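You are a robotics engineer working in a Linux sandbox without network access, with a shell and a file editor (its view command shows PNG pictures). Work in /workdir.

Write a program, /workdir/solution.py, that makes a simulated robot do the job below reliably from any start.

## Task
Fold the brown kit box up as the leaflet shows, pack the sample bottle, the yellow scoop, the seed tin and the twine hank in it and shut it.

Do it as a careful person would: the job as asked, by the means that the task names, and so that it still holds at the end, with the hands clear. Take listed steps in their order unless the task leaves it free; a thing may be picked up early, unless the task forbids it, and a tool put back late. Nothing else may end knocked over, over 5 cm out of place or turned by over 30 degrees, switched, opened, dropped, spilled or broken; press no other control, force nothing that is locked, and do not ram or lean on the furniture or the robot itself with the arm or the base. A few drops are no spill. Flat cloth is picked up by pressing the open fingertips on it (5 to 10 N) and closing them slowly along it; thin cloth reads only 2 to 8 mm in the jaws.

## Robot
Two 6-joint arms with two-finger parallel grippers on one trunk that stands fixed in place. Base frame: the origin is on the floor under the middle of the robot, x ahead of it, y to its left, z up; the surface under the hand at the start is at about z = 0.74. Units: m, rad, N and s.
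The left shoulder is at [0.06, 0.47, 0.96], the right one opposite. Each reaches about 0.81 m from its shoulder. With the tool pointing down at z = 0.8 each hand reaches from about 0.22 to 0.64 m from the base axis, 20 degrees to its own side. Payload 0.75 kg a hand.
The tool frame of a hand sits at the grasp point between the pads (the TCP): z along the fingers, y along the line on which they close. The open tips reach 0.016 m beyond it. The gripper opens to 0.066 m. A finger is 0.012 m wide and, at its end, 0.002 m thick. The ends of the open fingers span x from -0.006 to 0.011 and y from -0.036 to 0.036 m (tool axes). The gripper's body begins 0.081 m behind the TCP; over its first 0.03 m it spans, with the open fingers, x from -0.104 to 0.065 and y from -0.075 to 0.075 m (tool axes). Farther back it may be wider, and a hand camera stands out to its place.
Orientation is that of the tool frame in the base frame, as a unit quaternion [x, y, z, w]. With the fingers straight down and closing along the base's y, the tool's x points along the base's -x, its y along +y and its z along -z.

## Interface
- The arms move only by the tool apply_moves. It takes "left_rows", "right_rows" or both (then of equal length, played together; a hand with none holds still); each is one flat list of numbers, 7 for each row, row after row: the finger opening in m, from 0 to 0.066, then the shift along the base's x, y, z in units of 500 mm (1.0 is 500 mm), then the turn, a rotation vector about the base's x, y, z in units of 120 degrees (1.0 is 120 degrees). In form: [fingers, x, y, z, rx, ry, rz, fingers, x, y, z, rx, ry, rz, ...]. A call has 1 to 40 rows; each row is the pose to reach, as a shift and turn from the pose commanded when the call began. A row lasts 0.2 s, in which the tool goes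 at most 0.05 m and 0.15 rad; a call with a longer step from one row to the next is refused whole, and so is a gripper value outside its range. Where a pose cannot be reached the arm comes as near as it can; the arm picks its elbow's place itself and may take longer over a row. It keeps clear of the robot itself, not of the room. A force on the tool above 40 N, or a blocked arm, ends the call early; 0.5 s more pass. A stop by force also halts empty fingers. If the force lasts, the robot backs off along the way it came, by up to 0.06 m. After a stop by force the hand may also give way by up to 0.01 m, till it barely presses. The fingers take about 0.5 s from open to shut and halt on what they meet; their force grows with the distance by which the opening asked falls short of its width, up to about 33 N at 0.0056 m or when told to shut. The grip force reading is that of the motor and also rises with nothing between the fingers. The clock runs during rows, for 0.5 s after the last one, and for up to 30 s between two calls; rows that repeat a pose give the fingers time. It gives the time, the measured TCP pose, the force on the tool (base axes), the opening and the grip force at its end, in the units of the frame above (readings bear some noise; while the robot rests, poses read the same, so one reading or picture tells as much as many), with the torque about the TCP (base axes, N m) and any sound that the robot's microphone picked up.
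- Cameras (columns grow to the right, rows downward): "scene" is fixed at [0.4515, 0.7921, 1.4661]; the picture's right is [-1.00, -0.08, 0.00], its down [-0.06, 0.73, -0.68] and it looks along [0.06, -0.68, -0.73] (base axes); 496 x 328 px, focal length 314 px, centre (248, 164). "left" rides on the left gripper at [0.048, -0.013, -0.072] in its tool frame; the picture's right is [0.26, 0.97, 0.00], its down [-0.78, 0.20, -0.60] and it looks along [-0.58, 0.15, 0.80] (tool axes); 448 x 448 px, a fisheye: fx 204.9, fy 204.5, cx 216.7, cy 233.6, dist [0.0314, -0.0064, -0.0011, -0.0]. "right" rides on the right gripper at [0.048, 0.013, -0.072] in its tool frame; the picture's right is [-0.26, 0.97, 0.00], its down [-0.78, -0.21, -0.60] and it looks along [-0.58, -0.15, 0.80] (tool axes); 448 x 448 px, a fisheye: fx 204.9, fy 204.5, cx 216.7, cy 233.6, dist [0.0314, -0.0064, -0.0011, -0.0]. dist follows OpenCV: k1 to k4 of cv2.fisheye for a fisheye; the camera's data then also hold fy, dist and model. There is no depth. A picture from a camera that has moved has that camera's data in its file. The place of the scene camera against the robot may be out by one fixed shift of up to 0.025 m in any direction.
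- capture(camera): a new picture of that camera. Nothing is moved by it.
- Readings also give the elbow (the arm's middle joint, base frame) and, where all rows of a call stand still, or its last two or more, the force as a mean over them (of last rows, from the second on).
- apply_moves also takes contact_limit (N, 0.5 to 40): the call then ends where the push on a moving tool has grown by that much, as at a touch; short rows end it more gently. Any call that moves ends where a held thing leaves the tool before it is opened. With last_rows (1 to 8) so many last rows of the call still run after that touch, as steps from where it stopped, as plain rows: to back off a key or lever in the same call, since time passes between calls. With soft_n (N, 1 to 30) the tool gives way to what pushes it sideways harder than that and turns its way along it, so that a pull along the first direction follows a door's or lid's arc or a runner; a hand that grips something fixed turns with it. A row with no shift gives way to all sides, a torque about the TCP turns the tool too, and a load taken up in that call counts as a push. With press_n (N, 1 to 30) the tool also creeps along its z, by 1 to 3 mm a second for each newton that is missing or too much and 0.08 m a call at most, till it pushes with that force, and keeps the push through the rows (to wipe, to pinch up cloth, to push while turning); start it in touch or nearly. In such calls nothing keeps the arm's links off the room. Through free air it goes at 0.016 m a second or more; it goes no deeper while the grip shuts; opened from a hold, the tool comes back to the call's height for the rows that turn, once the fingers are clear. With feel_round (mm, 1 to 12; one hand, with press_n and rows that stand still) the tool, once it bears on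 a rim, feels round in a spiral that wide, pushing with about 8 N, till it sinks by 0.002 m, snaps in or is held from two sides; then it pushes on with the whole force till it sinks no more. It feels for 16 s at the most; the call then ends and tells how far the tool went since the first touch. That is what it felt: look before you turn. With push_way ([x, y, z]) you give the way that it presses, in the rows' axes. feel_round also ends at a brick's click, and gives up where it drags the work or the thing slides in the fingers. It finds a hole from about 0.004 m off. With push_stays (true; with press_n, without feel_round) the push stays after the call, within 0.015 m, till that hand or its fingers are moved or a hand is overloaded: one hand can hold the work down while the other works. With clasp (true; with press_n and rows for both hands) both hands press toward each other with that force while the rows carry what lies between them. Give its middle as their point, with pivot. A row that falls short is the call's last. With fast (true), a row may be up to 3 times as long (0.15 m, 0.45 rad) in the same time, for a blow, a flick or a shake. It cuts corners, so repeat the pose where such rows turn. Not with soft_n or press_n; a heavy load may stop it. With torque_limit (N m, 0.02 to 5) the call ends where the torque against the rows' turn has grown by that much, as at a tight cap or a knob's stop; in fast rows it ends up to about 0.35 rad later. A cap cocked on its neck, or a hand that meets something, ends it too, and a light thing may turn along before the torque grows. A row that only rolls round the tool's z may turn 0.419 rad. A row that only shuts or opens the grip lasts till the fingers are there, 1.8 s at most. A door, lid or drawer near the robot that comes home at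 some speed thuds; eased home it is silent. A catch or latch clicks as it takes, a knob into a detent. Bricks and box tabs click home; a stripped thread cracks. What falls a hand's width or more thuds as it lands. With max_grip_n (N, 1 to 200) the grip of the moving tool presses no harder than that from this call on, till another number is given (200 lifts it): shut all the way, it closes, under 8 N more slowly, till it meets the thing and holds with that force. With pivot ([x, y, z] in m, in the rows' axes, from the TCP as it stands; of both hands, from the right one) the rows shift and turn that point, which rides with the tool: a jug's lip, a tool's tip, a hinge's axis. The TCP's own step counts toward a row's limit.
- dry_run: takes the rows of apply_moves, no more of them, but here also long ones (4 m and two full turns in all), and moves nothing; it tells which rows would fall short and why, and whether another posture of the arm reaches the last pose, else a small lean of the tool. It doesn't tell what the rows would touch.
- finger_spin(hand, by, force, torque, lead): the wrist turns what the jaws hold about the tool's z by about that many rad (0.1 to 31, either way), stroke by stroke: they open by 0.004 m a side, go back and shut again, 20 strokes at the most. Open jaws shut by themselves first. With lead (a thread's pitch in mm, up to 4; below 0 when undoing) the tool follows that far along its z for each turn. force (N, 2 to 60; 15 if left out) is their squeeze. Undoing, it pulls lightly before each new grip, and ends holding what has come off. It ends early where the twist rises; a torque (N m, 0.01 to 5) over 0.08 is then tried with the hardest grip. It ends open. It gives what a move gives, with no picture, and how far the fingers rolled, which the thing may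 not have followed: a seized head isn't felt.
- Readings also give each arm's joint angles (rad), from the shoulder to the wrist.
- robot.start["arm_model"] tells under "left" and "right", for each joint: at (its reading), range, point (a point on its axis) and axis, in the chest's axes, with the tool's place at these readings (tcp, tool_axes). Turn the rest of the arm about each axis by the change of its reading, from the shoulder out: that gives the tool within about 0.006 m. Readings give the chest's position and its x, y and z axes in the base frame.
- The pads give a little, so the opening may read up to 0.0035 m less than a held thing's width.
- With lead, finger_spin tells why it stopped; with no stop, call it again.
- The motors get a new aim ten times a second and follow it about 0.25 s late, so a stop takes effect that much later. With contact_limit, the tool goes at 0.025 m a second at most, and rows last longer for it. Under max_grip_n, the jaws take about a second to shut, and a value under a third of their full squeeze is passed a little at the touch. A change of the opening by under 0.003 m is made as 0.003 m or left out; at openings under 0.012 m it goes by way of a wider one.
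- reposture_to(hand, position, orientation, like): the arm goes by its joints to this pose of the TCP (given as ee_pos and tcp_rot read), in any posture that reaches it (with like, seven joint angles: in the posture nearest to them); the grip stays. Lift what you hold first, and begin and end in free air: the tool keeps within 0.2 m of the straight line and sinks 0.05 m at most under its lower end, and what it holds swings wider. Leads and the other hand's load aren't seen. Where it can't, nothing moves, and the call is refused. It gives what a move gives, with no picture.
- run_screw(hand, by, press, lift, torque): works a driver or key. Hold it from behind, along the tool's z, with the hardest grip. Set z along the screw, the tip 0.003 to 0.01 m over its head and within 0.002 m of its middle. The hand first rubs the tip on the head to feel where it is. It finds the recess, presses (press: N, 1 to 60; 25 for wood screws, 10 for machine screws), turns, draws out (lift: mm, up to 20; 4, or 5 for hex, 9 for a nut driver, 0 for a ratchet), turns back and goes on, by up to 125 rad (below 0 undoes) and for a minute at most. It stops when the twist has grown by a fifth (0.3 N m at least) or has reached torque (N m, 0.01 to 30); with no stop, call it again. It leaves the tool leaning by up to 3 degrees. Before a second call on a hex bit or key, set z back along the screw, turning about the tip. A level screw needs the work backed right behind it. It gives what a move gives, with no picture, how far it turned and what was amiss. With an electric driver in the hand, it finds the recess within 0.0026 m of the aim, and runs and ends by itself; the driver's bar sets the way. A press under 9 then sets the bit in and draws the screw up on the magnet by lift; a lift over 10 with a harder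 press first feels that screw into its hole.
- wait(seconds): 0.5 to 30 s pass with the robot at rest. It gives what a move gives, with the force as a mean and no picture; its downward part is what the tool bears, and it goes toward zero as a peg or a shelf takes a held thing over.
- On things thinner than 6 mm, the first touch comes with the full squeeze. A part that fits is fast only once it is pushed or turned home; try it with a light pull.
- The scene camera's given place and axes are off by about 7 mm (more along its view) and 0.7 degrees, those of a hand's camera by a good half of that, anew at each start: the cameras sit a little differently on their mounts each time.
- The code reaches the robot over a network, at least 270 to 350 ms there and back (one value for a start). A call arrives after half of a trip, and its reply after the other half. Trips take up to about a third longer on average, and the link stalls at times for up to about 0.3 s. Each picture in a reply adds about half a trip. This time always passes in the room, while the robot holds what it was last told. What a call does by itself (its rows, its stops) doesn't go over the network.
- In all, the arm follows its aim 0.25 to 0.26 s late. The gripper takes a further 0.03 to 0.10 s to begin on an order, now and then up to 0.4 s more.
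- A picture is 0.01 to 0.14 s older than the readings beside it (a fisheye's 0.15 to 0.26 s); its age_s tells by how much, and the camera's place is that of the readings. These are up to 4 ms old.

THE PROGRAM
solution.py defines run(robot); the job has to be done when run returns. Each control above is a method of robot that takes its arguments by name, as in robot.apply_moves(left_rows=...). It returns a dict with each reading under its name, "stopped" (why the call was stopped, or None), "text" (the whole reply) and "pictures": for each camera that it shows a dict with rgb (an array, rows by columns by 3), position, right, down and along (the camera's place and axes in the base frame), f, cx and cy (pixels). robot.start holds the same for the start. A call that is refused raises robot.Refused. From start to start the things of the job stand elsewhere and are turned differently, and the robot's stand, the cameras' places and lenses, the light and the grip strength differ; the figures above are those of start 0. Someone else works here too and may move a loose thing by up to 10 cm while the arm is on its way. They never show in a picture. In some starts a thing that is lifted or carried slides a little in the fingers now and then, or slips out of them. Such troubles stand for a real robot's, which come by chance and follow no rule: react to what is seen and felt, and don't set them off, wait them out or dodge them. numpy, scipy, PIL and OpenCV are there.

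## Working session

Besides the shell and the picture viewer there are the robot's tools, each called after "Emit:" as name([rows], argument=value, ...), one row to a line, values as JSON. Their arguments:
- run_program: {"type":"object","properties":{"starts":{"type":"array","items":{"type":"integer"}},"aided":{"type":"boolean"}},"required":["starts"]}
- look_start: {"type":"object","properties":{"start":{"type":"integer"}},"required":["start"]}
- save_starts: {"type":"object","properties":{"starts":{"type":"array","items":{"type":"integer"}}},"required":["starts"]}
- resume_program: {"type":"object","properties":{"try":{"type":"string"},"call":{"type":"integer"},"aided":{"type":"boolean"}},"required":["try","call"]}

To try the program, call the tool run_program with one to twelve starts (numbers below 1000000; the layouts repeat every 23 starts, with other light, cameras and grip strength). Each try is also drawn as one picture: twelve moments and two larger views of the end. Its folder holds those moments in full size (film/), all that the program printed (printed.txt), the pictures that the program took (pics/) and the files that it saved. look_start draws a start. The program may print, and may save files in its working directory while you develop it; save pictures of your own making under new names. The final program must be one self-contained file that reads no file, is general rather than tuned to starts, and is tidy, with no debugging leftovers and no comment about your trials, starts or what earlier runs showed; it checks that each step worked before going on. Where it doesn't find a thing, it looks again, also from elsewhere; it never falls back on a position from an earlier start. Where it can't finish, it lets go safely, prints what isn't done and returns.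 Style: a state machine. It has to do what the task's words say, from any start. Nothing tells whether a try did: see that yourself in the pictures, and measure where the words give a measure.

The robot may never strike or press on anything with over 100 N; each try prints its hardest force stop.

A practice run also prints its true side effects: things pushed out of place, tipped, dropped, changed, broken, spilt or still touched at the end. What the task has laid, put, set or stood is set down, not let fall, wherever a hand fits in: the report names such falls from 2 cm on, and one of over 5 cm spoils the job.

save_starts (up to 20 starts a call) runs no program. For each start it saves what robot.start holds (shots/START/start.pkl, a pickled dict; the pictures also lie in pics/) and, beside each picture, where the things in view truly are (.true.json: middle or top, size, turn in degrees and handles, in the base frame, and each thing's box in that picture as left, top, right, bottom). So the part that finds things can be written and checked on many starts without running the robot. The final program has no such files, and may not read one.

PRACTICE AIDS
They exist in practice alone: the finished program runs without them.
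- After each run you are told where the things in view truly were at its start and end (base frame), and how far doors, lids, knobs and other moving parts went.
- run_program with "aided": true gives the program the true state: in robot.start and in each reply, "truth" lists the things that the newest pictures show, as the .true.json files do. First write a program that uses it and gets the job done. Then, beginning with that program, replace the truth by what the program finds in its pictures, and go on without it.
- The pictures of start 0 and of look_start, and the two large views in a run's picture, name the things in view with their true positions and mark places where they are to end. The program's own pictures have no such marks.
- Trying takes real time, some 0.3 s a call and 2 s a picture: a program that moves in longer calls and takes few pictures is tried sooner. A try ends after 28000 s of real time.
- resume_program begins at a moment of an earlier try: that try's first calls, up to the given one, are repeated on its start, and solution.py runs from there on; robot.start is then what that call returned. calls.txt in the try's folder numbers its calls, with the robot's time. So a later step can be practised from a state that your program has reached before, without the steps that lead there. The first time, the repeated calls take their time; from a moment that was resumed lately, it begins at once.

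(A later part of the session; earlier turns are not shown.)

```bash
cd /workdir && cat dev/exp.py dev/g1.py
```

```text
HOLD=(None,None,None,2)
def grip(B,h): return round(B.last[h+'_gripper_width']*1000,1),B.last[h+'_grasp_force']
def short(n): return n[:2]+n[-1] if n[-1] in 'LR' else n[:3]
def look(B,h,tag='',aid=True):
    pic=B.cap(h,str(tag));a=B.A[h];T=B.trk;p,R=B.meas(h)
    if not hasattr(a,'mount'): mountfit(B,h,pic)
    if h in B.seen:
        p0,R0=B.seen[h];d=np.linalg.norm(p-p0)/0.05+np.linalg.norm(rv(R@R0.T))/0.3;T.loosen(HAND[h],np.array([1,1,1,.5,.5,.5])*min(0.5+d,3))
    B.seen[h]=(p,R);b=B.T['brown kit box'];t=1+b['tilt']
    for i,v,sd in ((0,b['centre'][0]*1000,1),(1,b['centre'][1]*1000,1),(5,b['yaw'],.5)): T.set(i,v,sd)
    T.set(2,b['centre'][2]*1000-1.5 if b['centre'][2]>0.7425 else 740,.2 if b['centre'][2]<0.7425 else 1);T.set(3,0,b['tilt']+.1);T.set(4,0,b['tilt']+.1)
    for n,w in TRUTH.items():
        if w in B.T: T.set(n,B.T[w]['now'],.5)
    v=View(pic,p,R,a.mount);q=T.update([(h,v)]);B.log[-1].update(x=T.x.copy(),mount=a.mount,pR=(p,R))
    old=(a.dp,a.D);a.dp,a.D=T.hand(h);a.pose=(a.pose[0]+a.dp-old[0],a.D@old[1].T@a.pose[1])
    return q
def state(B):
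    b=B.T['brown kit box']
    return f"box {int(b['centre'][0]*1000)},{int(b['centre'][1]*1000)},{int(b['centre'][2]*1000)-741} {int(b['yaw'])} t{b['tilt']} "+' '.join(f"{short(n)}={B.T[w]['now']}" for n,w in TRUTH.items() if w in B.T and abs(B.T[w]['now'])>0.9 and (B.T[w]['now']!=B.said.get(n) or 0)) + (B.said.update({n:B.T[w]['now'] for n,w in TRUTH.items() if w in B.T}) or '')
def rep(B,h,K,tag,cal=False):
    if cal: q=look(B,h,tag)
    else: B.cap(h,str(tag))
    (det if tag in('top','drag') else log)(tag,K.tips(B,h) if K else '',force(B,h,K),'g',*grip(B,h),state(B),(q[0],round(q[1],2)) if cal else '')
def crease(B,at,out,cam):
    return Crease(*B.frame(),at,out,cam)
def run(robot):
    B=Bot(robot);B.said={}
    try: job(B)
    except Exception:
        import traceback;log(traceback.format_exc()[-500:])
    B.save()
def straddle(K,L,a,th,beta,sq=0,N=0,n=1,side=-1):
    t,b=rad(th),rad(beta);e=(L-a)*math.sin(b)-3*math.cos(b);g=(L-a)*math.cos(b)+3*math.sin(b)-0.05*e
    x,z=a*math.cos(t)-1.5*math.sin(t),1.5+a*math.sin(t)+1.5*math.cos(t)
    if side>0: return K.pose(x+g*math.cos(t-b),z+g*math.sin(t-b),th-beta,g-sq,side=1,n=n)
    return K.pose(x,z,th-beta,g,g-sq,N=N,n=n)

FLAPS={'sideR':((101.5,0),(1,0),43.5),'sideL':((-101.5,0),(-1,0),43.5),'inner':((0,-109.5),(0,-1),46.5),'flap':((0,232.5),(0,1),35),'wingR':((96.6,185),(1,0),33.4),'wingL':((-96.6,185),(-1,0),33.4)}
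def angle(B,n): return (B.T[TRUTH[n]]['now'] if TRUTH[n] in B.T else B.trk.angle(n))+(angle(B,'top') if n=='inner' else 0)
def pick_cam(B,h,at,out,poses):
    best=None
    for s in (1,-1):
        cam=(-out[1]*s,out[0]*s);K=crease(B,at,out,cam);q=B.A[h].q;cost=0
        for a in poses:
            q1=ik(h,*K.pose(*a)[:2])
            if q1 is None or (q1>HI-.08).any() or (q1<LO+.08).any() or q1[4]<0.3: cost=1e9;break
            cost+=abs(q1-q).max()+0.5*abs(q1[5]);q=q1
        if best is None or cost<best[0]: best=(cost,cam)
    return best[1] if best[0]<1e8 else None
def travel(B,h,p,R,g):
    a=B.A[h];z=max(p[2],a.pose[0][2],0.825)
    if a.lost: B.move(**{h:[(np.r_[a.pose[0][:2],z],None)]});B.repost(h,np.r_[p[:2],z],R)
    q0=ik(h,np.r_[a.pose[0][:2],z]-a.dp,a.D.T@a.pose[1],a.q);q1=ik(h,np.r_[p[:2],z]-a.dp,a.D.T@R)
    n=max(1,int(abs(q1-q0).max()/0.3));way=[(np.r_[a.pose[0][:2],z],None)]
    for i in range(1,n+1):
        P,Q=fk(h,q0+(q1-q0)*i/n);way.append((np.r_[(P+a.dp)[:2],z],a.D@Q,g))
    B.move(v=0.045,w=0.14,adapt=True,**{h:way+[(p,R,g),HOLD]})
def bite(L,d,th,e):
    x=L*math.cos(rad(th))+d+1.5*math.sin(rad(th));y=L*math.sin(rad(th))-1.5-1.5*math.cos(rad(th));r=math.hypot(x,y)
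    return math.degrees(math.atan2(y,x)-math.asin(e/r)),math.sqrt(r*r-e*e)
def force(B,h,K=None):
    F=B.felt(h)
    if K: F=[F@K.ex,F@K.xt,F[2]]
    return f'{np.linalg.norm(B.read(h)):.0f}:'+','.join(f'{x:.0f}' for x in F)
def lever(B,h,name,cam,N=14,top=54):
    at,out,L=FLAPS[name];K=crease(B,at,out,cam)
    travel(B,h,*K.pose(L+3,20,-2,66,side=1)[:3]);look(B,h,'hover');K=crease(B,at,out,cam);th0=angle(B,name)
    if th0>19: return th0
    xe=L*math.cos(rad(th0))+1.5*math.sin(rad(th0));d=66-xe-2.5;t=-2.0;e=max(0,L*math.sin(rad(th0))-0.7)
    B.move(v=0.008,**{h:[K.pose(-d,10,t,66),K.pose(-d,3,t,66),K.pose(-d,3,t,66,N=N,T=1,n=3),HOLD]});t0=K.tilt(B,h)
    look(B,h,'down');K=crease(B,at,out,cam);tp=K.tips(B,h);t1=K.tilt(B,h);K.o=K.o+[0,0,(tp[0][1]-3)/1000]
    r=K.o[:2]-SH[h][:2];psi=math.degrees(math.acos(unit(r)@K.ex[:2]));d=-tp[0][0];g=66-max(0,tp[1][0]-xe-2.5);ps=[]
    for i in range(4):
        g-=5.3 if i==0 else 3.1
        B.move(**{h:[K.pose(-d,3,t,B.A[h].g*1000,N=N,T=2,n=2),K.pose(-d,3,t,d+xe,g,N=N,T=2),HOLD]});w,f=grip(B,h);ps.append((w,f,round(K.tilt(B,h),1)));d=min(d,w-xe+1)
        if f>6: break
        t+=0.5
    out=[];off=t+2.6-0.6;th=th0
    if f>4:
        for stop in (th0+15,top):
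            way=[]
            while th<stop:
                th+=2.5 if stop<top else 4;t,gc=bite(L,d,th,e)
                if gc-g<(3.4 if th<th0+4 else 4.4): g-=3.1;d-=0.3
                way.append(K.pose(-d,3,t+off,gc,g,N=N,T=min(7,2+(th-th0))))
            ok=B.move(**{h:way+[HOLD]});B.cap(h);out.append((round(angle(B,name)),grip(B,h)[1],force(B,h)))
            if grip(B,h)[1]<2 or not ok: break
    t=K.tilt(B,h);w=grip(B,h)[0]
    B.move(**{h:[K.pose(-d,3,t,w,w+3,N=3,n=2),K.pose(-d,5,t,min(w+8,66),n=2),K.pose(-d,20,max(t-10,0),66,n=2),K.pose(-d,45,0,66),HOLD]});look(B,h,'free')
    log(f'{name} psi{psi:.0f} r{np.linalg.norm(r):.2f} from {th0:.1f} t {t0:.1f}/{t1:.1f}',tp,ps,out,'->',round(angle(B,name),1));return angle(B,name)
def W(B,p): c,Rb=B.frame();return c+Rb@np.array(p,float)/1000
def drag(B,h,at,to):
  for i in range(2):
    c,Rb=B.frame();d=np.r_[np.array(to)-c[:2],0]
    if np.linalg.norm(d)<0.014: return
    cam=pick_cam(B,h,at,(1,0),[(0,3,0,40)]);K=crease(B,at,(1,0),cam)
    travel(B,h,*K.pose(0,15,0,40,side=0)[:3]);a=[K.pose(0,3,0,40,side=0),K.pose(0,3,0,40,side=0,N=6,n=2)];K.o=K.o+d+unit(d)*0.008
    B.move(v=0.016,**{h:a+[K.pose(0,3,0,40,side=0,N=6),HOLD]});det('   lag',K.tips(B,h));K.o=K.o-unit(d)*0.008
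    B.move(**{h:[K.pose(0,3,0,40,side=0,n=2),K.pose(0,60,0,66,side=0),HOLD]});rep(B,h,None,'drag',1)
def twist(B,h,name,cam,tilt=54,N=2):
    at,out,L=FLAPS[name];K=crease(B,at,out,cam);th=angle(B,name);t0=max(th-48,-25);be=th-t0;xe=L*math.cos(rad(th))+1
    a=L-27
    while 1.5+a*math.sin(rad(th))+1.5+((L-a)*math.cos(rad(be))+2)*math.sin(rad(t0))<2.5: a+=0.5
    travel(B,h,*K.pose(xe+5,L*math.sin(rad(th))+8,t0,40,side=1)[:3]);look(B,h,'above');K=crease(B,at,out,cam);a2=max(a,L-23)
    way=[K.pose(xe+3,4,t0,40,side=1),straddle(K,L,a,th,be,-12,side=1),straddle(K,L,a,th,be,n=2)]+[straddle(K,L,a+1,th+k,be) for k in (10,20,30)]
    B.move(v=0.009,**{h:way+[HOLD]});rep(B,h,K,'   in')
    way=[straddle(K,L,a2,t+b,b,sq,N=N) for t,b,sq in ((t0+35,58,1),(t0+39,66,2),(t0+43,74,3),(t0+49,82,4),(36,88,6),(tilt,90,8))]
    B.move(w=0.09,**{h:way+[HOLD]});rep(B,h,K,'   twist')
    B.move(w=0.12,**{h:[straddle(K,L,a2,t+90,90,8,N=1) for t in (40,25,10)]+[K.pose(0,a2+2,0,20,side=0,n=2),K.pose(0,70,0,40,side=0),HOLD]});rep(B,h,None,'   free',1)
def two(B,I,O,sign,N=0,gc=None,n=1):
    """Tips at I and O (box mm)."""
    I,O=W(B,I),W(B,O);g=np.linalg.norm(O-I);y=(O-I)/g;Z=unit(-UP+y*y[2]);y=y*sign;R=np.array([np.cross(y,Z),y,Z]).T
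    p=(I+O)/2-R@[0.0047,0,0.016];F=np.array([0,0,-N])
    return p,R,g if gc is None else gc/1000,n,np.r_[F,np.cross(I-p,F)]
def ear(B,h,sx,sy,N=10):
    P=np.array([24,29.]);loc=lambda q,z:(sx*(101.5-q[0]),sy*(63.3-q[1]),z)
    path=[(-21,-14),(-9,-20),(6,-22),(20,-14),(28,-2),(31,12),(29.5,22.5)];best=None
    for sign in (1,-1):
        qs=[ik(h,*two(B,loc(P,3),loc(q,6),sign)[:2]) for q in path]
        if any(q is None for q in qs): continue
        cost=max(abs(q[5]) for q in qs)+10*max(abs(a-b).max()>2 for a,b in zip(qs,qs[1:]))
        if best is None or cost<best[0]: best=(cost,sign)
    sign=best[1];pose=lambda q,z,up=0,**k:two(B,loc(P,3+up),loc(q,z+up),sign,**k)
    travel(B,h,*pose(path[0],7,52)[:3]);rep(B,h,None,'ear',1)
    zs=[3+np.linalg.norm(P-q)*0.07 for q in path]
    B.move(v=0.012,**{h:[pose(path[0],7,52),pose(path[0],7),pose(path[0],7,N=N,n=2)]+[pose(q,z,N=N,n=2) for q,z in zip(path[1:5],zs[1:])]+[HOLD]});rep(B,h,None,'   90')
    B.move(**{h:[pose(q,z,N=N,n=2) for q,z in zip(path[5:],zs[5:])]+[pose(path[-1],zs[-1],N=N,gc=2,n=2),HOLD]});rep(B,h,None,'   in')
    B.move(**{h:[pose(path[5],zs[5],N=N,n=2),pose(path[4],zs[4],N=N,n=2),pose(path[3],zs[3],N=4,n=2),pose(path[3],zs[3],3,n=2),pose(path[3],zs[3],60),HOLD]});rep(B,h,None,'   free',1)
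def raise_flap(B,h,name,**k):
    at,out,L=FLAPS[name];cam=pick_cam(B,h,at,out,[(-20,30,0,66),(-20,3,45,60),(15,10,-20,20),(-15,15,54,5)])
    for i in range(4):
        if lever(B,h,name,cam)>19: break
    twist(B,h,name,cam,**k)
def wake(B,h='left'):
    B.cap('scene');B.repost('right',np.array([0.35,-0.3,0.95]),DOWN);B.repost(h,np.array([0.42,0.25,0.93]),DOWN);rep(B,h,None,'top',1)
def slanted(p,tilt,N=0,up=0,g=0.03,n=1,turn=0):
    """The right hand leaning toward its shoulder, its tips on p."""
    u=Rz(rad(turn))@unit((p-SH['right'])*[1,1,0]);t=rad(tilt);Z=u*math.sin(t)-UP*math.cos(t);X=-u*math.cos(t)-UP*math.sin(t);R=np.array([X,np.cross(Z,X),Z]).T
    arm=R@[0.0098,0,0.016];F=np.array([0,0,-N]);return p+UP*up-arm,R,g,n,np.r_[F,np.cross(arm,F)]
slanted0=slanted
def pin(B,at,N=20,tilt=38,g=0.03):
    slanted=lambda *a,**k:slanted0(*a,g=g,**k);h='right';p=W(B,at);B.repost(h,*slanted(p,tilt,up=0.07)[:2]);B.move(right=[slanted(p,tilt,up=0.04),HOLD]);q=look(B,h,'pin');p=W(B,at)
    B.move(v=0.012,right=[slanted(p,tilt,up=0.04),slanted(p,tilt),slanted(p,tilt,N,n=4),(None,None,None,3)]);B.pinned=slanted(p,tilt,N);log('pin',q,((B.true(h)[0]-B.A[h].pose[0])*1000).round(),force(B,h),f'r{np.linalg.norm((p-SH[h])[:2]):.2f}');return p
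def unpin(B,p,tilt=38,g=0.03):
    slanted=lambda *a,**k:slanted0(*a,g=g,**k);B.pinned=None;B.move(right=[slanted(p,tilt,n=4),slanted(p,tilt,up=0.09),HOLD])
def rolled(K,F,A,T0,s,t,N=0,sq=0,up=0,n=1,T=0):
    I=np.array([0,1.5])+43*dirn(F)+7*dirn(F+T0)+s*dirn(F+A)+1.5*dirn(F+A-90);g=(1.5-dirn(F-90)@(I-[0,1.5]))/(dirn(F-90)@dirn(t))
    return K.pose(I[0],I[1]+up,t,min(g,66),min(max(g-sq,0),66),N=N,n=n,T=T)
def push(K,u,z,t,g,H=0,n=1):
    p,R,g,n,w=K.pose(u,z,t,g,side=1,n=n);F=-K.ex*H;return p,R,g,n,np.r_[F,np.cross(K.o+K.ex*u/1000+UP*z/1000-p,F)]
def roll_over(B,h='left'):
    at,out,_=SPOTS['front'];cam=pick_cam(B,h,at,out,[(-10,75,0,60),(-25,45,-20,40),(-8,14,0,10)]);K=crease(B,at,out,cam);F=angle(B,'front');S=Flap(B,'front');T0=min(S.rest[0],90);A=sum(S.rest)
    x=S.outline(F)[:,0].max();travel(B,h,*push(K,x+7,88,0,66)[:3]);look(B,h,'roll');K=crease(B,at,out,cam);B.said={};log('roll',state(B))
    arc=[push(K,S.outline(f)[:,0].max(),43*math.sin(rad(f))-10,0,66,np.interp(f,[F,F+15],[1,6])) for f in np.linspace(F,86,6)];T1=lambda a:max(T0,np.interp(a,[140,180],[5,85]))
    for tag,way in (('0',[push(K,x+7,43*math.sin(rad(F))-10,0,66)]+arc),('a',[push(K,4,33,-33,66,6),rolled(K,87,A,T0,34,-30,0,0,up=2,n=3,T=6)]),
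        ('b',[rolled(K,88,100,T1(100),34,-20,4,0,n=3,T=5),rolled(K,89,125,T1(125),33,-10,9,1,n=4,T=4)]),('c',[rolled(K,90,150,T1(150),33,-3,8,3,n=4,T=2)]),('d',[rolled(K,90,178,T1(178),32,3,6,6,n=5,T=1)]),('e',[rolled(K,90,180,90,32,3,10,10,n=3)])):
        ok=B.move(v=0.008,**{h:way+[HOLD]});rep(B,h,K,tag)
        if not ok: break
    p,R=B.true(h);g=grip(B,h)[0]/1000+0.016;B.move(**{h:[(p,R,min(g,0.066),4),(p+UP*0.06,R),HOLD]});rep(B,h,None,'free',1);B.cap('scene')
def place(B,to,yaw):
    for i in range(3):
        y0=B.trk.x[5];d=(yaw-y0+180)%360-180
        if abs(d)<6 and abs(complex(*B.frame()[0][:2])-to)<0.015: return
        for c,a in [(to,y0+d),(to,y0+d-360*np.sign(d))]+[(complex(x,y),y0+e/2) for e in (d,d-360*np.sign(d)) for x in (0.44,0.40,0.48) for y in (0.36,0.32,0.40)]:
            plan=carry_plan(B,c,a)
            if plan: break
        carry(B,*plan)
def job(B):
    h='left';wake(B);c,Rb=B.frame();sides=sorted(('sideR','sideL'),key=lambda n:-max(ease(complex(x,c[1]),B.trk.x[5],n)-abs(x-c[0])*3 for x in np.arange(0.35,0.5,0.01)))
    for i,n in enumerate(sides):
        arrange(B,[n],i>0)
        if not do_fold(B,n): return
    place(B,0.45+0.37j,155);log(state(B),B.last['clock']);p=pin(B,(0,222,3));ear(B,'fearR');ear(B,'fearL')
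    if do_fold(B,'inner') and do_fold(B,'front'): roll_over(B)
    unpin(B,p)
```

```bash
cd /workdir && cat dev/f5.py; for f in g3 g4 g5 g6 g7 g8 h3; do echo "#### $f"; cat dev/$f.py; done
```

```text
FLAT=-2.3;DWELL=0;GROOVE=999
def kept(th): return max(0,0.63*th-8.7)
def dirn(a): return np.array([math.cos(rad(a)),math.sin(rad(a))])
class Flap:
    """A panel seen along its crease: u outward, z up, in mm."""
    def __init__(s,B,name):
        s.name=name;s.at,s.out,s.L=SPOTS[name];s.rest=(B.trk.angle('top'),B.trk.angle('inner'))
    def outline(s,th):
        a,b=s.rest;links={'front':[(43,th),(7,th+a),(0.1,th+a+b)]}.get(s.name,[(s.L,th)]);p=np.array([0,1.5]);pts=[]
        for l,a in links: pts+=[p+x*dirn(a)+1.5*dirn(a-90) for x in np.linspace(0,l,int(l)+2)];p=p+l*dirn(a)
        return np.array(pts)
    def corner(s,th): return s.outline(th)[-1]
    def kept(s,th): return kept(th)
    def gap(s,d,th,t):
        r=s.outline(th)-[-d,3];u=r@dirn(t);up=r@dirn(t+90)>-0.3;up[-1]=True
        return u[up].max()
    def lean(s,d,th,e):
        r=s.outline(min(th,110))-[-d,3];x,z=r[-1];a,b=s.outline(th)[-10]-[-d,3]
        t=math.degrees(math.atan2(z,x)-math.asin(min(e/math.hypot(x,z),1)))+max(0,th-110)*0.6
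        return min(t,50,max(12,math.degrees(math.atan2(b,a))) if th>100 else 50)
def settle(B,h):
    if np.linalg.norm(B.true(h)[0]-B.A[h].pose[0])>0.011: log('  ! off');p,R=B.A[h].pose;B.resync(h);B.move(**{h:[(p,R),HOLD]})
#        squeeze, lifts from (<2, <6, more), set for a full fold, end, need, farthest inner tip
RECIPE={'sid':(12,(28,45,58),19,140,72,26),'win':(12,(28,45,58),5,164,86,38),'fla':(17,(28,45,58),9,168,88,40),'inn':(14,(38,52,66),19,142,58,23),'fro':(16,(40,50,60),12,88,33,26)}
CYC=10
def fold(B,h,name,cam,N=14,TT=4):
    flat=FLAT-0.7;redo=0;S=Flap(B,name);at,out=S.at,S.out;K=crease(B,at,out,cam);th0=angle(B,name);P,lifts,ripe,end,need,far=RECIPE[name[:3]]
    room=lambda th:min(63.3-S.outline(min(th,90))[:,0].max(),far if name!='inner' or th<GROOVE else 0.5);high=lambda th:(62 if name=='front' else 0)+max(25,S.corner(th)[1]+12)
    D=room(th0);D0=min(D,60-max(chain(th0,*S.rest,39.5)[0],0)) if name=='front' else D;travel(B,h,*K.pose(-D0,high(th0),flat,66)[:3]);look(B,h,'hover');K=crease(B,at,out,cam)
    if D0<D: B.move(v=0.012,**{h:[K.pose(-D0,high(th0),flat,66),K.pose(-D0,9+43*math.sin(rad(th0))/2,flat,66),K.pose(-D,8,flat,66,T=2,n=4)]})
    r=K.o[:2]-SH[h][:2];line=f'{name} psi{math.degrees(math.acos(unit(r)@K.ex[:2])):.0f} r{np.linalg.norm(r):.2f}';det(line);way=[];t0=B.last['clock']
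    for cycle in range(CYC):
        groove=name=='inner' and D<2;zt=3+groove*7*math.sin(rad(S.rest[0]));B.move(v=0.008,**{h:way+[K.pose(-D,zt,flat,66),K.pose(-D,zt,flat,66,N=N*(0.5 if groove else 1),n=2,T=-4*groove),(None,None,None,3)]});f0=force(B,h,K);c0=K.o.copy()
        look(B,h,'down');K=crease(B,at,out,cam);tp=K.tips(B,h);slid=(K.o-c0)@K.ex*1000;th0=angle(B,name);d=-tp[0][0];t=flat;line+=f' {th0:.0f}';S=Flap(B,name)
        if abs(tp[0][1]-zt)>5 or d<(5 if name!='inner' else -4):
            line+=' miss';det('  miss',tp);D=room(th0);way=[K.pose(-D,high(th0),flat,66,n=4)];continue
        K.o=K.o+[0,0,(tp[0][1]-3)/1000]
        xe=S.outline(min(th0,90))[:,0].max();e=S.corner(th0)[1];g=min(d+xe,63.5)+0.3;ps=[];soft=th0>=12
        if not soft:
            for i in range(5):
                g-=3.1
                B.move(**{h:[K.pose(-d,3,t,d+xe,g,N=N,T=TT),HOLD]});w,f=grip(B,h);ps.append(f);det('      bite',round(t,2),round(K.tilt(B,h),2),K.tips(B,h),w,f,force(B,h,K))
                if f>(min(P-2,9.5) if th0<2 else 4): break
                t+=0.45 if f<5 else 0.15
            d=min(d,w-xe+1+f/15)
            if th0<2 and redo<4 and (ps[0]>5.5 or len(ps)>4):
                redo+=1;flat=flat-1.0 if ps[0]>5.5 else t-1.1;line+=f' ({flat:.1f})';way=[K.pose(-d,3,t,w,w+2,n=2),K.pose(-d,9,flat,w,w+2),K.pose(-D,9,flat,66,n=2)];continue
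        else: g=grip(B,h)[0]
        full=th0>ripe;line+=f" {'Z' if full else 'A' if th0<2 else 'B'}"
        top=end if full else lifts[int(th0>=2)+int(th0>=6)] if name!='inner' else min(96,42+th0*2.8);th=th0-2.5*soft;up=[];off=t-S.lean(d,th0,e) if th0<60 else 0
        while th<top:
            th=min(top,th+(2.5 if th<min(th0+25,50) else 4.5 if th<70 else 7));t=S.lean(d,th,e)+off*max(0,1-(th-th0)/70) if th0<60 else min(flat+(th-th0),S.lean(d,th,0))
            G=S.gap(d,th,t);sq=np.interp(th,[20,60,100],[P/4.5,P/6.5,2.5])+(3 if th<65 or name=='front' else 0)
            if G-g<sq: g-=max(3.1,sq-(G-g));d-=0.5*(th<70)
            up.append((th,t,G,(-d,3,t,G,max(g,0),-1,N,1,-4 if groove else np.interp(th,[0,60,130,160],[TT,max(5,TT*0.7),5,1]))))
        ok=True;cuts=[0]+[i for i in range(1,len(up)-2) if int(up[i][1]/17)>int(up[i-1][1]/17) and up[i][0]>45 and full]+[len(up)]
        for i,j in zip(cuts,cuts[1:]):
            rows=[K.pose(*u[3]) for u in up[i:j]];ok=B.move(opts=dict(max_grip_n=P),**{h:rows[:1]+[HOLD]*int(soft and i==0)+rows[1:]+[HOLD]*int(full and j==len(up))})
            if not ok: break
            e=B.true(h)[0]+B.true(h)[1]@[0.0047,0,0.016]-B.A[h].pose[0]-B.A[h].pose[1]@[0.0047,0,0.016];K.o=K.o+np.clip(e,-0.004,0.004)*0.8;det('     seg',round(up[j-1][0]),(np.array([e@K.ex,e@K.xt,e[2]])*1000).round(1),force(B,h,K),grip(B,h))
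        DWELL and B.r.wait(seconds=DWELL);B.cap(h,name);a=(round(angle(B,name)),[round(angle(B,k)) for k in ('top','fearR','fearL')]*(name in('inner','front')),grip(B,h),force(B,h,K),K.tips(B,h)[0],round(K.tilt(B,h)));way=[];low=S.kept(top)
        line+=f'>{a[0]:.0f}'+'!'*int(a[0]<top-12)
        if ok:
            for th,t,G,_ in up[-2::-1]:
                if th<low-2: break
                if th<70 and len(way)%2==0 and th>low+8: way.append(None);continue
                if G-g>np.interp(th-low,[0,15],[4.5,5.5]): g+=max(3.1,G-g-3)
                way.append(K.pose(-d,3,t,G,g,N=N*0.65,T=min(2,(th-low)/4)))
            way=[w for w in way if w]
        else: t=K.tilt(B,h);G=grip(B,h)[0]
        way+=[K.pose(-d,3,t,G,min(66,G+5),N=N/3,n=2)]
        det(f'  {th0:.1f} I{tp[0]} s{slid:.0f} {f0}',ps,'->',top,*a,'' if ok else 'STOP')
        if full:
            G=min(66,d+max(0,S.outline(low)[:,0].max())+12);t=max(low-90,flat)
            B.move(opts=dict(max_grip_n=200),**{h:way+[K.pose(-d,6,t,G,n=2),K.pose(-d,max(62,S.corner(low)[1]+15+35*(name=='front')),0,G),HOLD]});look(B,h,'free');th0=angle(B,name);way=[];K=crease(B,at,out,cam);D=room(th0)
            if th0>=need: break
            way=[K.pose(-D,max(58,high(th0)),flat,66,n=3)]
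        else:
            B.move(opts=dict(max_grip_n=200),**{h:way+[K.pose(-d,6,max(flat,t-6),66,n=2),K.pose(-d,8,flat,66,n=2),HOLD]});settle(B,h);look(B,h,'up');K=crease(B,at,out,cam);th0=angle(B,name);S=Flap(B,name);D=room(th0);way=[K.pose(-D,8+5*(D<2),flat,66,n=2)]
    else: B.move(**{h:way+[K.pose(-D,62,0,66)]})
    log(line,f'= {th0:.0f} in {B.last["clock"]-t0:.0f}s');return th0>=need
def hull(B):
    fr=panel_frames(B.trk.x[ANG]);return np.concatenate([np.c_[np.array(PANELS[n][3]),np.zeros(len(PANELS[n][3]))]@fr[0][k].T+fr[1][k] for k,n in enumerate(NAMES)])[:,:2]/1000
SPOTS=dict(FLAPS,inner=((0,-116.5),(0,-1),39.5),front=((0,-66.5),(0,-1),46),fearR=((90,-55),None,0),fearL=((-90,-55),None,0),bearR=((90,55),None,0),bearL=((-90,55),None,0))
def ease(c,yaw,name):
    """How well the left arm works at this panel, for boxes at c turned by yaw: under 0 it cannot."""
    at,out,L=SPOTS[name];z=np.exp(1j*np.radians(yaw));p=c+z*complex(*at)/1000;u=p-complex(*SH['left'][:2]);r=abs(u)
    m=[(r-0.30)/0.09,(0.56-r)/0.07,(p.real-0.31)/0.02,(0.545-p.imag)/0.02]
    if out:
        ex=z*complex(*out);psi=np.degrees(abs(np.angle(ex/u)));e=p+ex*(L+4)/1000;w=p-ex*0.17
        m+=[(psi-36)/25,(e.real-0.305)/0.015,(0.545-e.imag)/0.015,(0.575-abs(w-complex(*SH['left'][:2])))/0.06,(w.real-0.27)/0.03,(abs(w-complex(*SH['left'][:2]))-0.24)/0.05,(0.66-w.real)/0.03,0.3+(165-psi)/45]
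        if name=='front': m+=[(125-psi)/25]
    return np.minimum(np.min(m,0),1)
def arrange(B,names,turn=True):
    c,Rb=B.frame();c0=complex(*c[:2]);y0=B.trk.x[5]
    if min(ease(c0,y0,n) for n in names[:1+(names[0]=='inner')])>(0.45 if turn else 0.15): return
    X,Y,A=np.meshgrid(np.arange(0.33,0.56,0.01),np.arange(0.16,0.52,0.01),y0+(np.arange(-175,176,5.) if turn else np.zeros(1)),indexing='ij');C=(X+1j*Y).ravel();A=A.ravel()
    H=hull(B);P=C[:,None]+np.exp(1j*np.radians(A))[:,None]*(H[:,0]+1j*H[:,1]);now=c0+np.exp(1j*rad(y0))*(H[:,0]+1j*H[:,1])
    ok=(P.imag.min(1)>min(0.14,now.imag.min() if not turn else 1))&(P.real.max(1)<0.665)&(P.real.min(1)>0.2);score=0;run=np.ones(len(C),bool)
    for i,n in enumerate(names):
        e=ease(C,A,n);run&=e>(0.55 if i else 0.1);score=score+run*((0.3+e)*(2 if i==0 else 0.6))
    score=np.where(ok,score-abs(A-y0)/300-abs(C-c0)*2,-9)
    for k in np.argsort(-score)[:600:3]:
        plan=carry_plan(B,C[k],A[k]) if turn else 1
        if plan: break
    det('arrange',names[0],np.round(C[k],2),round(A[k]),[round(float(ease(C[k],A[k],n)),1) for n in names])
    if turn: carry(B,*plan)
    else: drag(B,'left',(0,0),(C[k].real,C[k].imag))
def carry_plan(B,to,yaw,h='left'):
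    c,Rb=B.frame();c0=complex(*c[:2]);y0=B.trk.x[5];best=None;n=max(2,int(abs(yaw-y0)/12),int(abs(to-c0)/0.03));H=hull(B);H=H[:,0]+1j*H[:,1];path=[]
    for f in np.linspace(0,1,n+1):
        a=y0+(yaw-y0)*f;z=np.exp(1j*rad(a));mid=(c0+np.exp(1j*rad(y0))*0.05j)*(1-f)+(to+np.exp(1j*rad(yaw))*0.05j)*f;p=mid-z*0.05j;P=p+z*H
        if 0<f<1: p+=1j*max(0,min(0.14,(c0+np.exp(1j*rad(y0))*H).imag.min())-P.imag.min())-max(0,P.real.max()-0.665)
        path.append((np.array([p.real,p.imag,0.74]),Rz(rad(a))))
    for name in ('sideR','sideL'):
        th=angle(B,name);at,out,L=FLAPS[name];at=(at[0],25)
        if th<60: continue
        for s in (1,-1):
            pose=lambda fr,a,g,up=0,at=at,out=out,s=s,th=th:Crease(*fr,at,out,(0,s)).pose(a*math.cos(rad(th)),1.5+a*math.sin(rad(th))+up,(th-90)*0.7,g,side=0)[:3]
            qs=[ik(h,*pose(path[0],62,0)[:2])]+[ik(h,*pose(fr,20,0)[:2]) for fr in path]+[ik(h,*pose(path[-1],62,0)[:2])]
            if any(q is None for q in qs): continue
            qs=np.unwrap(qs,axis=0);cost=abs(qs[:,5]).max()+0.3*abs(qs[0]-B.A[h].q).max()
            if (qs>HI-.1).any() or (qs<LO+.1).any() or qs[:,4].min()<0.32 or min(pose(fr,20,0)[0][0] for fr in path)<0.28: continue
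            if best is None or cost<best[0]: best=(cost,pose)
    return best and (best[1],path)
def carry(B,pose,path,h='left'):
    travel(B,h,*pose(B.frame(),58,36));look(B,h,'carry');fr=B.frame()
    B.move(v=0.012,**{h:[pose(fr,20,36),pose(fr,20,0)+(3,),HOLD]});w=grip(B,h)
    B.move(v=0.02,w=0.1,**{h:[pose(fr,20,0,4)]+[pose(f,20,0,4) for f in path[1:]]+[pose(path[-1],20,0,1)+(3,),pose(path[-1],20,36,1)+(3,),pose(path[-1],60,36),HOLD]});look(B,h,'carried')
    det('  carried',w,state(B),f't={B.last["clock"]:.0f}')
def do_fold(B,name,**k):
    h='left';at,out,L=SPOTS[name];cam=pick_cam(B,h,at,out,[(-20,30,0,66),(-20,3,15,60),(-20,3,30,60),(-25,3,50,20)]);return fold(B,h,name,cam,**k)
def ear(B,name,N=15,h='left'):
    sx,sy=np.sign(SPOTS[name][0]);P=np.array([12,33.]);loc=lambda q,z:(sx*(101.5-q[0]),sy*(63.3-q[1]),z)
    path=[(-36,-8),(-24,-19),(-9,-24),(6,-23),(20,-14),(28,-2),(29,8),(28.5,14)];best=None
    for sign in (1,-1):
        qs=[ik(h,*two(B,loc(P,3),loc(q,6),sign)[:2]) for q in path]
        if any(q is None for q in qs): continue
        cost=max(abs(q[5]) for q in qs)+10*max(abs(a-b).max()>2 for a,b in zip(qs,qs[1:]))
        if best is None or cost<best[0]: best=(cost,sign)
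    sign=best[1];pose=lambda q,z,up=0,**k:two(B,loc(P,3+up),loc(q,z+up),sign,**k);t0=B.last['clock']
    travel(B,h,*pose(path[0],7,52)[:3]);look(B,h,'ear');y0=B.trk.x[5];zs=[3+np.linalg.norm(P-q)*0.07 for q in path]
    B.move(v=0.012,**{h:[pose(path[0],7,52),pose(path[0],7),pose(path[0],7,N=N,n=2)]+[pose(q,z,N=N,n=2) for q,z in zip(path[1:],zs[1:])]+[HOLD]});B.cap(h,name);a=angle(B,name),grip(B,h),force(B,h)
    B.move(**{h:[pose(path[k],zs[k],N=N,n=2) for k in (6,5)]+[pose(path[4],zs[4],N=N,n=2),pose((12,-24),7,N=4,n=2),pose((12,-24),7,3,n=2),pose((12,-24),7,60),HOLD]});look(B,h,'free')
    log(name,*a,'=',angle(B,name),f'turned {B.trk.x[5]-y0:.0f} in {B.last["clock"]-t0:.0f}s')
#### g3
def outer(K,O,t,g,H=0,V=0,gc=None,n=1,at=1):
    p,R,g_,n,w=K.pose(O[0],O[1],t,g,gc,side=1,n=n);F=-K.ex*H-UP*V;q=np.array(O)-(1-at)*g*dirn(t)
    return p,R,g_,n,np.r_[F,np.cross(K.o+K.ex*q[0]/1000+UP*q[1]/1000-p,F)]
def chain(F,T,I,s):
    ridge=np.array([0,1.5])+43*dirn(F)+7*dirn(F+T);return ridge+s*dirn(F+T+I)+1.5*dirn(F+T+I-90)
STEPS=((90,37,32,0,4,-3,.5),(115,33,32,0,4,-1,.2),(140,25,32,3,0,1,.2),(160,18,32,6,-2,1,.3),(180,13,32,10,-2,0,.5))
def roll(B,h='left',STEPS=STEPS):
    at,out,_=SPOTS['front'];cam=pick_cam(B,h,at,out,[(-10,75,0,60),(-25,45,-50,40),(-8,14,0,10)]);K=crease(B,at,out,cam);F=angle(B,'front');T0=angle(B,'top');S=Flap(B,'front')
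    x=S.outline(F)[:,0].max();travel(B,h,*outer(K,(x+8,90),0,66)[:3]);look(B,h,'roll');K=crease(B,at,out,cam);B.said={};log('roll',state(B));H,V=7,2.5
    def go(tag,way,**k):
        ok=B.move(**k,**{h:way});rep(B,h,K,f'{tag} H{H:.0f} V{V:.0f}')
        if not ok: raise Stop(tag)
    def fix(tag,O,t,g,at=1,gc=None,n=1):
        nonlocal H,V
        H+=np.clip(0.45*(87-angle(B,'front')),-3,3);m=K.tips(B,h)[1];V+=np.clip(0.5*(m[1]-O[1]),-4,4);go(tag,[outer(K,O,t,g,H,V,gc,at=at,n=n)])
    try:
        B.move(**{h:[outer(K,(x+8,22),0,66)]})
        go('up',[outer(K,(x,22),0,66,0,0),outer(K,(3,36),0,66,H,V,n=8)],v=0.008);fix(' ',(3,36),0,66)
        go('tilt',[outer(K,(3,37),-50,66,H,V)]);fix(' ',(3,37),-50,66)
        go('over',[outer(K,(3,37),-50,40,H,V,n=3)])
        for A,zo,s,sq,dv,dh,at in STEPS:
            T1=max(T0,np.interp(A,[90,120,180],[15,45,68]));I=chain(89,T1,A-T1,s);O=np.array([2.2,zo]);d=O-I;g=np.linalg.norm(d);t=math.degrees(math.atan2(d[1],d[0]));H+=dh;V+=dv
            go(A,[outer(K,O,t,g,H,V,g-sq,at=at,n=3)],v=0.008);fix(' ',O,t,g,at,g-sq)
    except Stop: pass
    return K,(O,t,g,H,V)
def job(B):
    h='left';B.cap('scene');p,R=B.true(h);B.repost(h,np.array([0.45,0.36,0.92]),R);rep(B,h,None,'top',1)
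    pp=pin(B,(0,250,3),N=13);K,_=roll(B)
    p,R=B.true(h);g=grip(B,h)[0]/1000+0.016;B.move(**{h:[(p,R,min(g,0.066),4),(p+UP*0.06,R),HOLD]});rep(B,h,None,'free',1);B.cap('scene')
#### g4
def flatten(B,name,Ns=(12,18,24),h='left',N=12):
    S=Flap(B,name);at,out=S.at,S.out;cam=pick_cam(B,h,at,out,[(-40,30,0,66),(-40,3,30,50),(-42,3,50,30)]);K=crease(B,at,out,cam);th0=angle(B,name);t0=B.last['clock']
    D=min(63.3-S.outline(th0)[:,0].max(),43);travel(B,h,*K.pose(-D,58,FLAT,66)[:3]);look(B,h,'hover');K=crease(B,at,out,cam)
    B.move(v=0.012,**{h:[K.pose(-D,3,FLAT,66),K.pose(-D,3,FLAT,66,N=N,n=2),HOLD]});look(B,h,'down');K=crease(B,at,out,cam);tp=K.tips(B,h);d=-tp[0][0];K.o=K.o+[0,0,(tp[0][1]-3)/1000]
    up=[]
    for th in np.linspace(th0-3,135,12):
        t=min(FLAT+(th-th0+3)*0.9,46);G=S.gap(d,th,t);up.append((t,G,th))
    B.move(**{h:[K.pose(-d,3,t,G,G-2.5*min(1,(th-th0+3)/40),N=N,T=np.interp(th,[th0,135],[1,3])) for t,G,th in up]+[HOLD]});rep(B,h,K,f' d{d:.0f} 135')
    O=np.array([-d,3])+G0*dirn(46) if (G0:=up[-1][1]) else 0;a=(O-[0,1.5])@dirn(135);g=G0-2.5
    def press(th,P,n=1):
        O=np.array([0,1.5])+a*dirn(th)+1.5*dirn(th-90);f=dirn((180-th)/2)*P
        return outer(K,O,math.degrees(math.asin((O[1]-np.interp(th,[135,145],[3,6]))/G0)),g,f[1],f[0],n=n)
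    ths=np.linspace(135,168,len(Ns)+1)[1:]
    for th,P in zip(np.maximum(ths,150),Ns):
        ok=B.move(w=0.09,**{h:[press(th,P,4),HOLD]});rep(B,h,K,f' {th:.0f} P{P}')
        if not ok: break
    B.move(w=0.09,**{h:[press(155,9,3),press(145,6,2),K.pose(-d,3,46,G0,g,N=8,T=2,n=2)]+[K.pose(-d,3,t,G,G-1,N=8,T=1) for t,G,th in up[::-1] if th>80]+[K.pose(-d,4,5,62,n=2),K.pose(-d,60,0,62),HOLD]});look(B,h,'free')
    log(name,f'a{a:.0f} =',state(B),f'in {B.last["clock"]-t0:.0f}s')
def job(B):
    h='left';B.cap('scene');p,R=B.true(h);B.repost(h,np.array([0.45,0.36,0.92]),R);rep(B,h,None,'top',1);log(state(B))
    flatten(B,'sideR',(10,14,18,22,26));flatten(B,'sideL',(12,18,22))
#### g5
def poke(B,p,lean,X,n=1,g=0):
    """Shut tips at p (box mm), the tool's top leaning by the vector lean (degrees, box axes), its x near X."""
    c,Rb=B.frame();a=np.linalg.norm(lean);Z=-Rb@np.r_[unit(np.array(lean,float))*math.sin(rad(a)),math.cos(rad(a))];x=unit(X-Z*(X@Z));R=np.array([x,np.cross(Z,x),Z]).T
    return c+Rb@np.array(p,float)/1000-R@[0.0047,0,0.016],R,g,n
def best_roll(B,h,make):
    best=None
    for a in range(0,360,90):
        X=B.frame()[1]@np.r_[dirn(a),0];q=B.A[h].q;cost=0
        for w in make(X):
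            q1=ik(h,*w[:2])
            if q1 is None or (q1>HI-.08).any() or (q1<LO+.08).any() or q1[4]<0.25: cost=1e9;break
            cost+=abs(q1-q).max();q=q1
        if best is None or cost<best[0]: best=(cost,X)
    return best[1] if best[0]<1e8 else None
def ear2(B,name,top=158,h='left'):
    sx,sy=np.sign(SPOTS[name][0]);t0=B.last['clock'];line=name
    def at(a,s,g,up=0,n=1):
        c,Rb=B.frame();along=np.array([-sx*math.sin(rad(a)),sy*math.cos(rad(a)),0]);X=s*Rb@along;R=np.array([X,np.cross(-UP,X),-UP]).T
        lean=38/math.tan(rad(np.interp(a,[a0,70],[b0,89])))
        return c+Rb@(np.array([sx*(101.5+lean),sy*63.3,29+up])+along*30)/1000-R@[0.0047,0,0.016],R,g/1000,n
    for stroke in range(3):
        a0=angle(B,name);b0=angle(B,'side'+name[-1])
        if a0>80: break
        def reach(s):
            q=ik(h,*at(a0,s,0)[:2]);return -99 if abs(q[5])>3 else min(top,a0+math.degrees(3-q[5]*np.sign(ik(h,*at(a0+5,s,0)[:2],q)[5]-q[5])))
        s=max((1,-1),key=reach);end=reach(s)
        travel(B,h,*at(a0,s,26,35)[:3]);look(B,h,'ear');a0=angle(B,name);low=0.58*end-3
        B.move(v=0.016,opts=dict(max_grip_n=12),**{h:[at(a0,s,26,35),at(a0,s,26),at(a0,s,0,n=2),(None,None,None,3)]});w=grip(B,h)
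        B.move(w=0.14,**{h:[at(a,s,0) for a in np.linspace(a0,end,int((end-a0)/8)+2)]+[HOLD]});B.cap(h,name);line+=f' {a0:.0f}>{angle(B,name):.0f}/{end:.0f} side {angle(B,"side"+name[-1]):.0f} {w} {force(B,h)}'
        B.move(w=0.14,opts=dict(max_grip_n=200),**{h:[at(a,s,0) for a in np.linspace(end,low,int((end-low)/8)+2)]+[at(low,s,20,n=3),at(low,s,20,35),HOLD]});look(B,h,'free')
    log(line,'=',state(B),f'in {B.last["clock"]-t0:.0f}s')
def front(B):
    if do_fold(B,'inner',TT=9,N=13) and do_fold(B,'front',N=13,TT=9):
        roll(B);p,R=B.true('left');g=grip(B,'left')[0]/1000+0.016;B.move(left=[(p,R,min(g,0.066),4),(p+UP*0.06,R),HOLD]);rep(B,'left',None,'free',1)
def job(B):
    h='left';B.cap('scene');p,R=B.true(h);B.repost(h,np.array([0.45,0.36,0.92]),R);rep(B,h,None,'top',1);log(state(B))
    pin(B,(0,250,3),N=13);front(B)
#### g6
def tray(B):
    h='left';wake(B);c,Rb=B.frame();sides=sorted(('sideR','sideL'),key=lambda n:-max(ease(complex(x,c[1]),B.trk.x[5],n)-abs(x-c[0])*3 for x in np.arange(0.35,0.5,0.01)))
    for i,n in enumerate(sides):
        arrange(B,[n],i>0)
        if not do_fold(B,n): return
        flatten(B,n,(12,17,21))
    place(B,0.44+0.345j,156);log(state(B),B.last['clock']);p=pin(B,(0,250,3),N=13);ear2(B,'fearR');ear2(B,'fearL');log('calls',B.last['clock'])
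    if do_fold(B,'inner',TT=9,N=13): log(state(B));return do_fold(B,'front',N=13,TT=9)
def job(B):
    if tray(B):
        roll(B);p,R=B.true('left');g=grip(B,'left')[0]/1000+0.016;B.move(left=[(p,R,min(g,0.066),4),(p+UP*0.06,R),HOLD]);rep(B,'left',None,'free',1)
#### g7
def seat(B,K,h='left'):
    u,z=K.tips(B,h)[0];z=15;Xs=np.sign(B.A[h].pose[1][:,0]@K.xt)
    def pose(sx,psi,phi,lam,g,H=0,V=0,dz=0,du=0,n=1,Hh=0):
        w=sx*K.xt;c,s=dirn(psi);jh=c*K.ex+s*w;nn=s*K.ex-c*w;c,s=dirn(phi);j=c*jh+s*UP;Z0=s*jh-c*UP;c,s=dirn(lam);Z=c*Z0+s*nn;Xn=c*nn-s*Z0
        X=-sx*Xs*Xn;R=np.array([X,np.cross(Z,X),Z]).T;low=K.o+((u+du)*K.ex+(z+dz)*UP-5.1*w)/1000;high=low+(g*j-5.1*Xn)/1000
        p=high-j*g/2000-R@[0.0047,0,0.016];F1=(H+Hh)*K.ex;F2=-V*UP-Hh*K.ex
        return p,R,g/1000,n,np.r_[F1+F2,np.cross(low-p,F1)+np.cross(high-p,F2)]
    swing=[(0,0,0),(0,20,0),(10,38,2),(30,41,7),(50,41,12),(70,41,17),(84,41,19)];best=None
    for sx in (1,-1):
        q=B.A[h].q;qs=[]
        for a in swing+[(84,30,19)]:
            q=ik(h,*pose(sx,*a,66)[:2],q)
            if q is None: break
            qs.append(q)
        else:
            qs=np.array(qs);m=min((HI-qs).min(),(qs-LO).min(),qs[:,4].min()-0.2);det('seat',sx,m,qs[-1])
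            if best is None or m>best[0]: best=(m,sx)
    sx=best[1];H=7
    def go(tag,way,**k):
        ok=B.move(**k,**{h:way});rep(B,h,K,tag)
        if not ok: raise Stop(tag)
    try:
        go('open',[pose(sx,0,0,0,9,H/2,n=2),pose(sx,0,0,0,66,H,n=8),HOLD],opts=dict(max_grip_n=200))
        go('tilt',[pose(sx,*a,66,H) for a in swing[1:3]]+[HOLD])
        go('yaw',[pose(sx,*a,66,H) for a in swing[3:]]+[HOLD])
        for V in (6,13,20,26): go(f'V{V}',[pose(sx,84,32,19,66,H,V,dz=-V/10,n=4,Hh=V/6),HOLD])
    except Stop: pass
    go('off',[pose(sx,84,34,19,66,2,0,n=4),pose(sx,84,41,19,66,0,0,du=-25,n=3),HOLD]);go('up',[pose(sx,84,20,0,66,du=-25,dz=60),HOLD])
ST=((90,37,32,0,4,-3,.5),(115,33,32,0,4,-1,.2),(140,25,32,3,0,1,.2),(160,18,32,6,-2,1,.3),(180,15,32,5,-2,0,.5))
def job(B):
    h='left';B.cap('scene');p,R=B.true(h);B.repost(h,np.array([0.45,0.36,0.92]),R);rep(B,h,None,'top',1)
    pin(B,(0,250,3),N=13);K,_=roll(B,STEPS=ST);seat(B,K)
#### g8
def lidparts(B):
    names=['wingR','wingL','flap']
    while names:
        c,Rb=B.frame();names.sort(key=lambda n:-ease(complex(*c[:2]),B.trk.x[5],n));arrange(B,names);n=names.pop(0)
        do_fold(B,n,TT=4,N=14);log(state(B))
def job(B):
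    B.T.setdefault('right back ear',{'now':-12.6});B.T.setdefault('left back ear',{'now':-26.4})
    h='left';B.cap('scene');p,R=B.true(h);B.repost(h,np.array([0.45,0.36,0.92]),R);rep(B,h,None,'top',1)
    p=pin(B,(0,250,3),N=13);ear2(B,'bearR');ear2(B,'bearL');unpin(B,p);B.repost('right',np.array([0.35,-0.3,0.95]),DOWN)
    lidparts(B);place(B,0.383+0.226j,-25);log(state(B))
#### h3
def twist_inner(B,h='left',N=16,top=140,s=20):
    at,out,L=SPOTS['inner'];cam=pick_cam(B,h,at,out,[(40,40,-45,40),(14,17,-45,10),(0,23,0,0),(-15,15,50,0)]);K=crease(B,at,out,cam);th0=angle(B,'inner');o=np.array([-0.5,3]);x=L*math.cos(rad(th0))
    def held(th,g=0,N=0,M=0,n=1,up=0):
        c=o+(s+up)*dirn(th);p,R,g,n,_=K.pose(c[0],c[1],th-90,g,side=0,n=n);F=-UP*N
        return p,R,g,n,np.r_[F,np.cross(K.o-p,F)+M*np.cross(K.ex,UP)]
    travel(B,h,*outer(K,(x+10,45),-45,40)[:3]);look(B,h,'twist');K=crease(B,at,out,cam);O=o+s*dirn(45)+6*dirn(-45)
    B.move(v=0.012,opts=dict(max_grip_n=28),**{h:[outer(K,(x+10,45),-45,40),outer(K,(x+10,9),-45,40),outer(K,(x-6,9),-45,40),outer(K,O,-45,40,1),outer(K,O,-45,12,1,n=3),held(45,n=2),HOLD]});rep(B,h,K,'grip')
    ths=np.linspace(45,top,15);B.move(**{h:[held(45,0,N,0.1,4)]+[held(t,0,N,0.2) for t in ths[1:8]]+[HOLD]});rep(B,h,K,'half')
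    B.move(**{h:[held(t,0,N,0.2) for t in ths[8:]]+[HOLD]});rep(B,h,K,'full')
    B.move(opts=dict(max_grip_n=200),**{h:[held(t,0,N*(t-80)/80,0.2*(t-80)/60) for t in np.linspace(top,80,8)]+[held(80,30,n=3),held(80,30,up=45),HOLD]});rep(B,h,None,'free',1)
```

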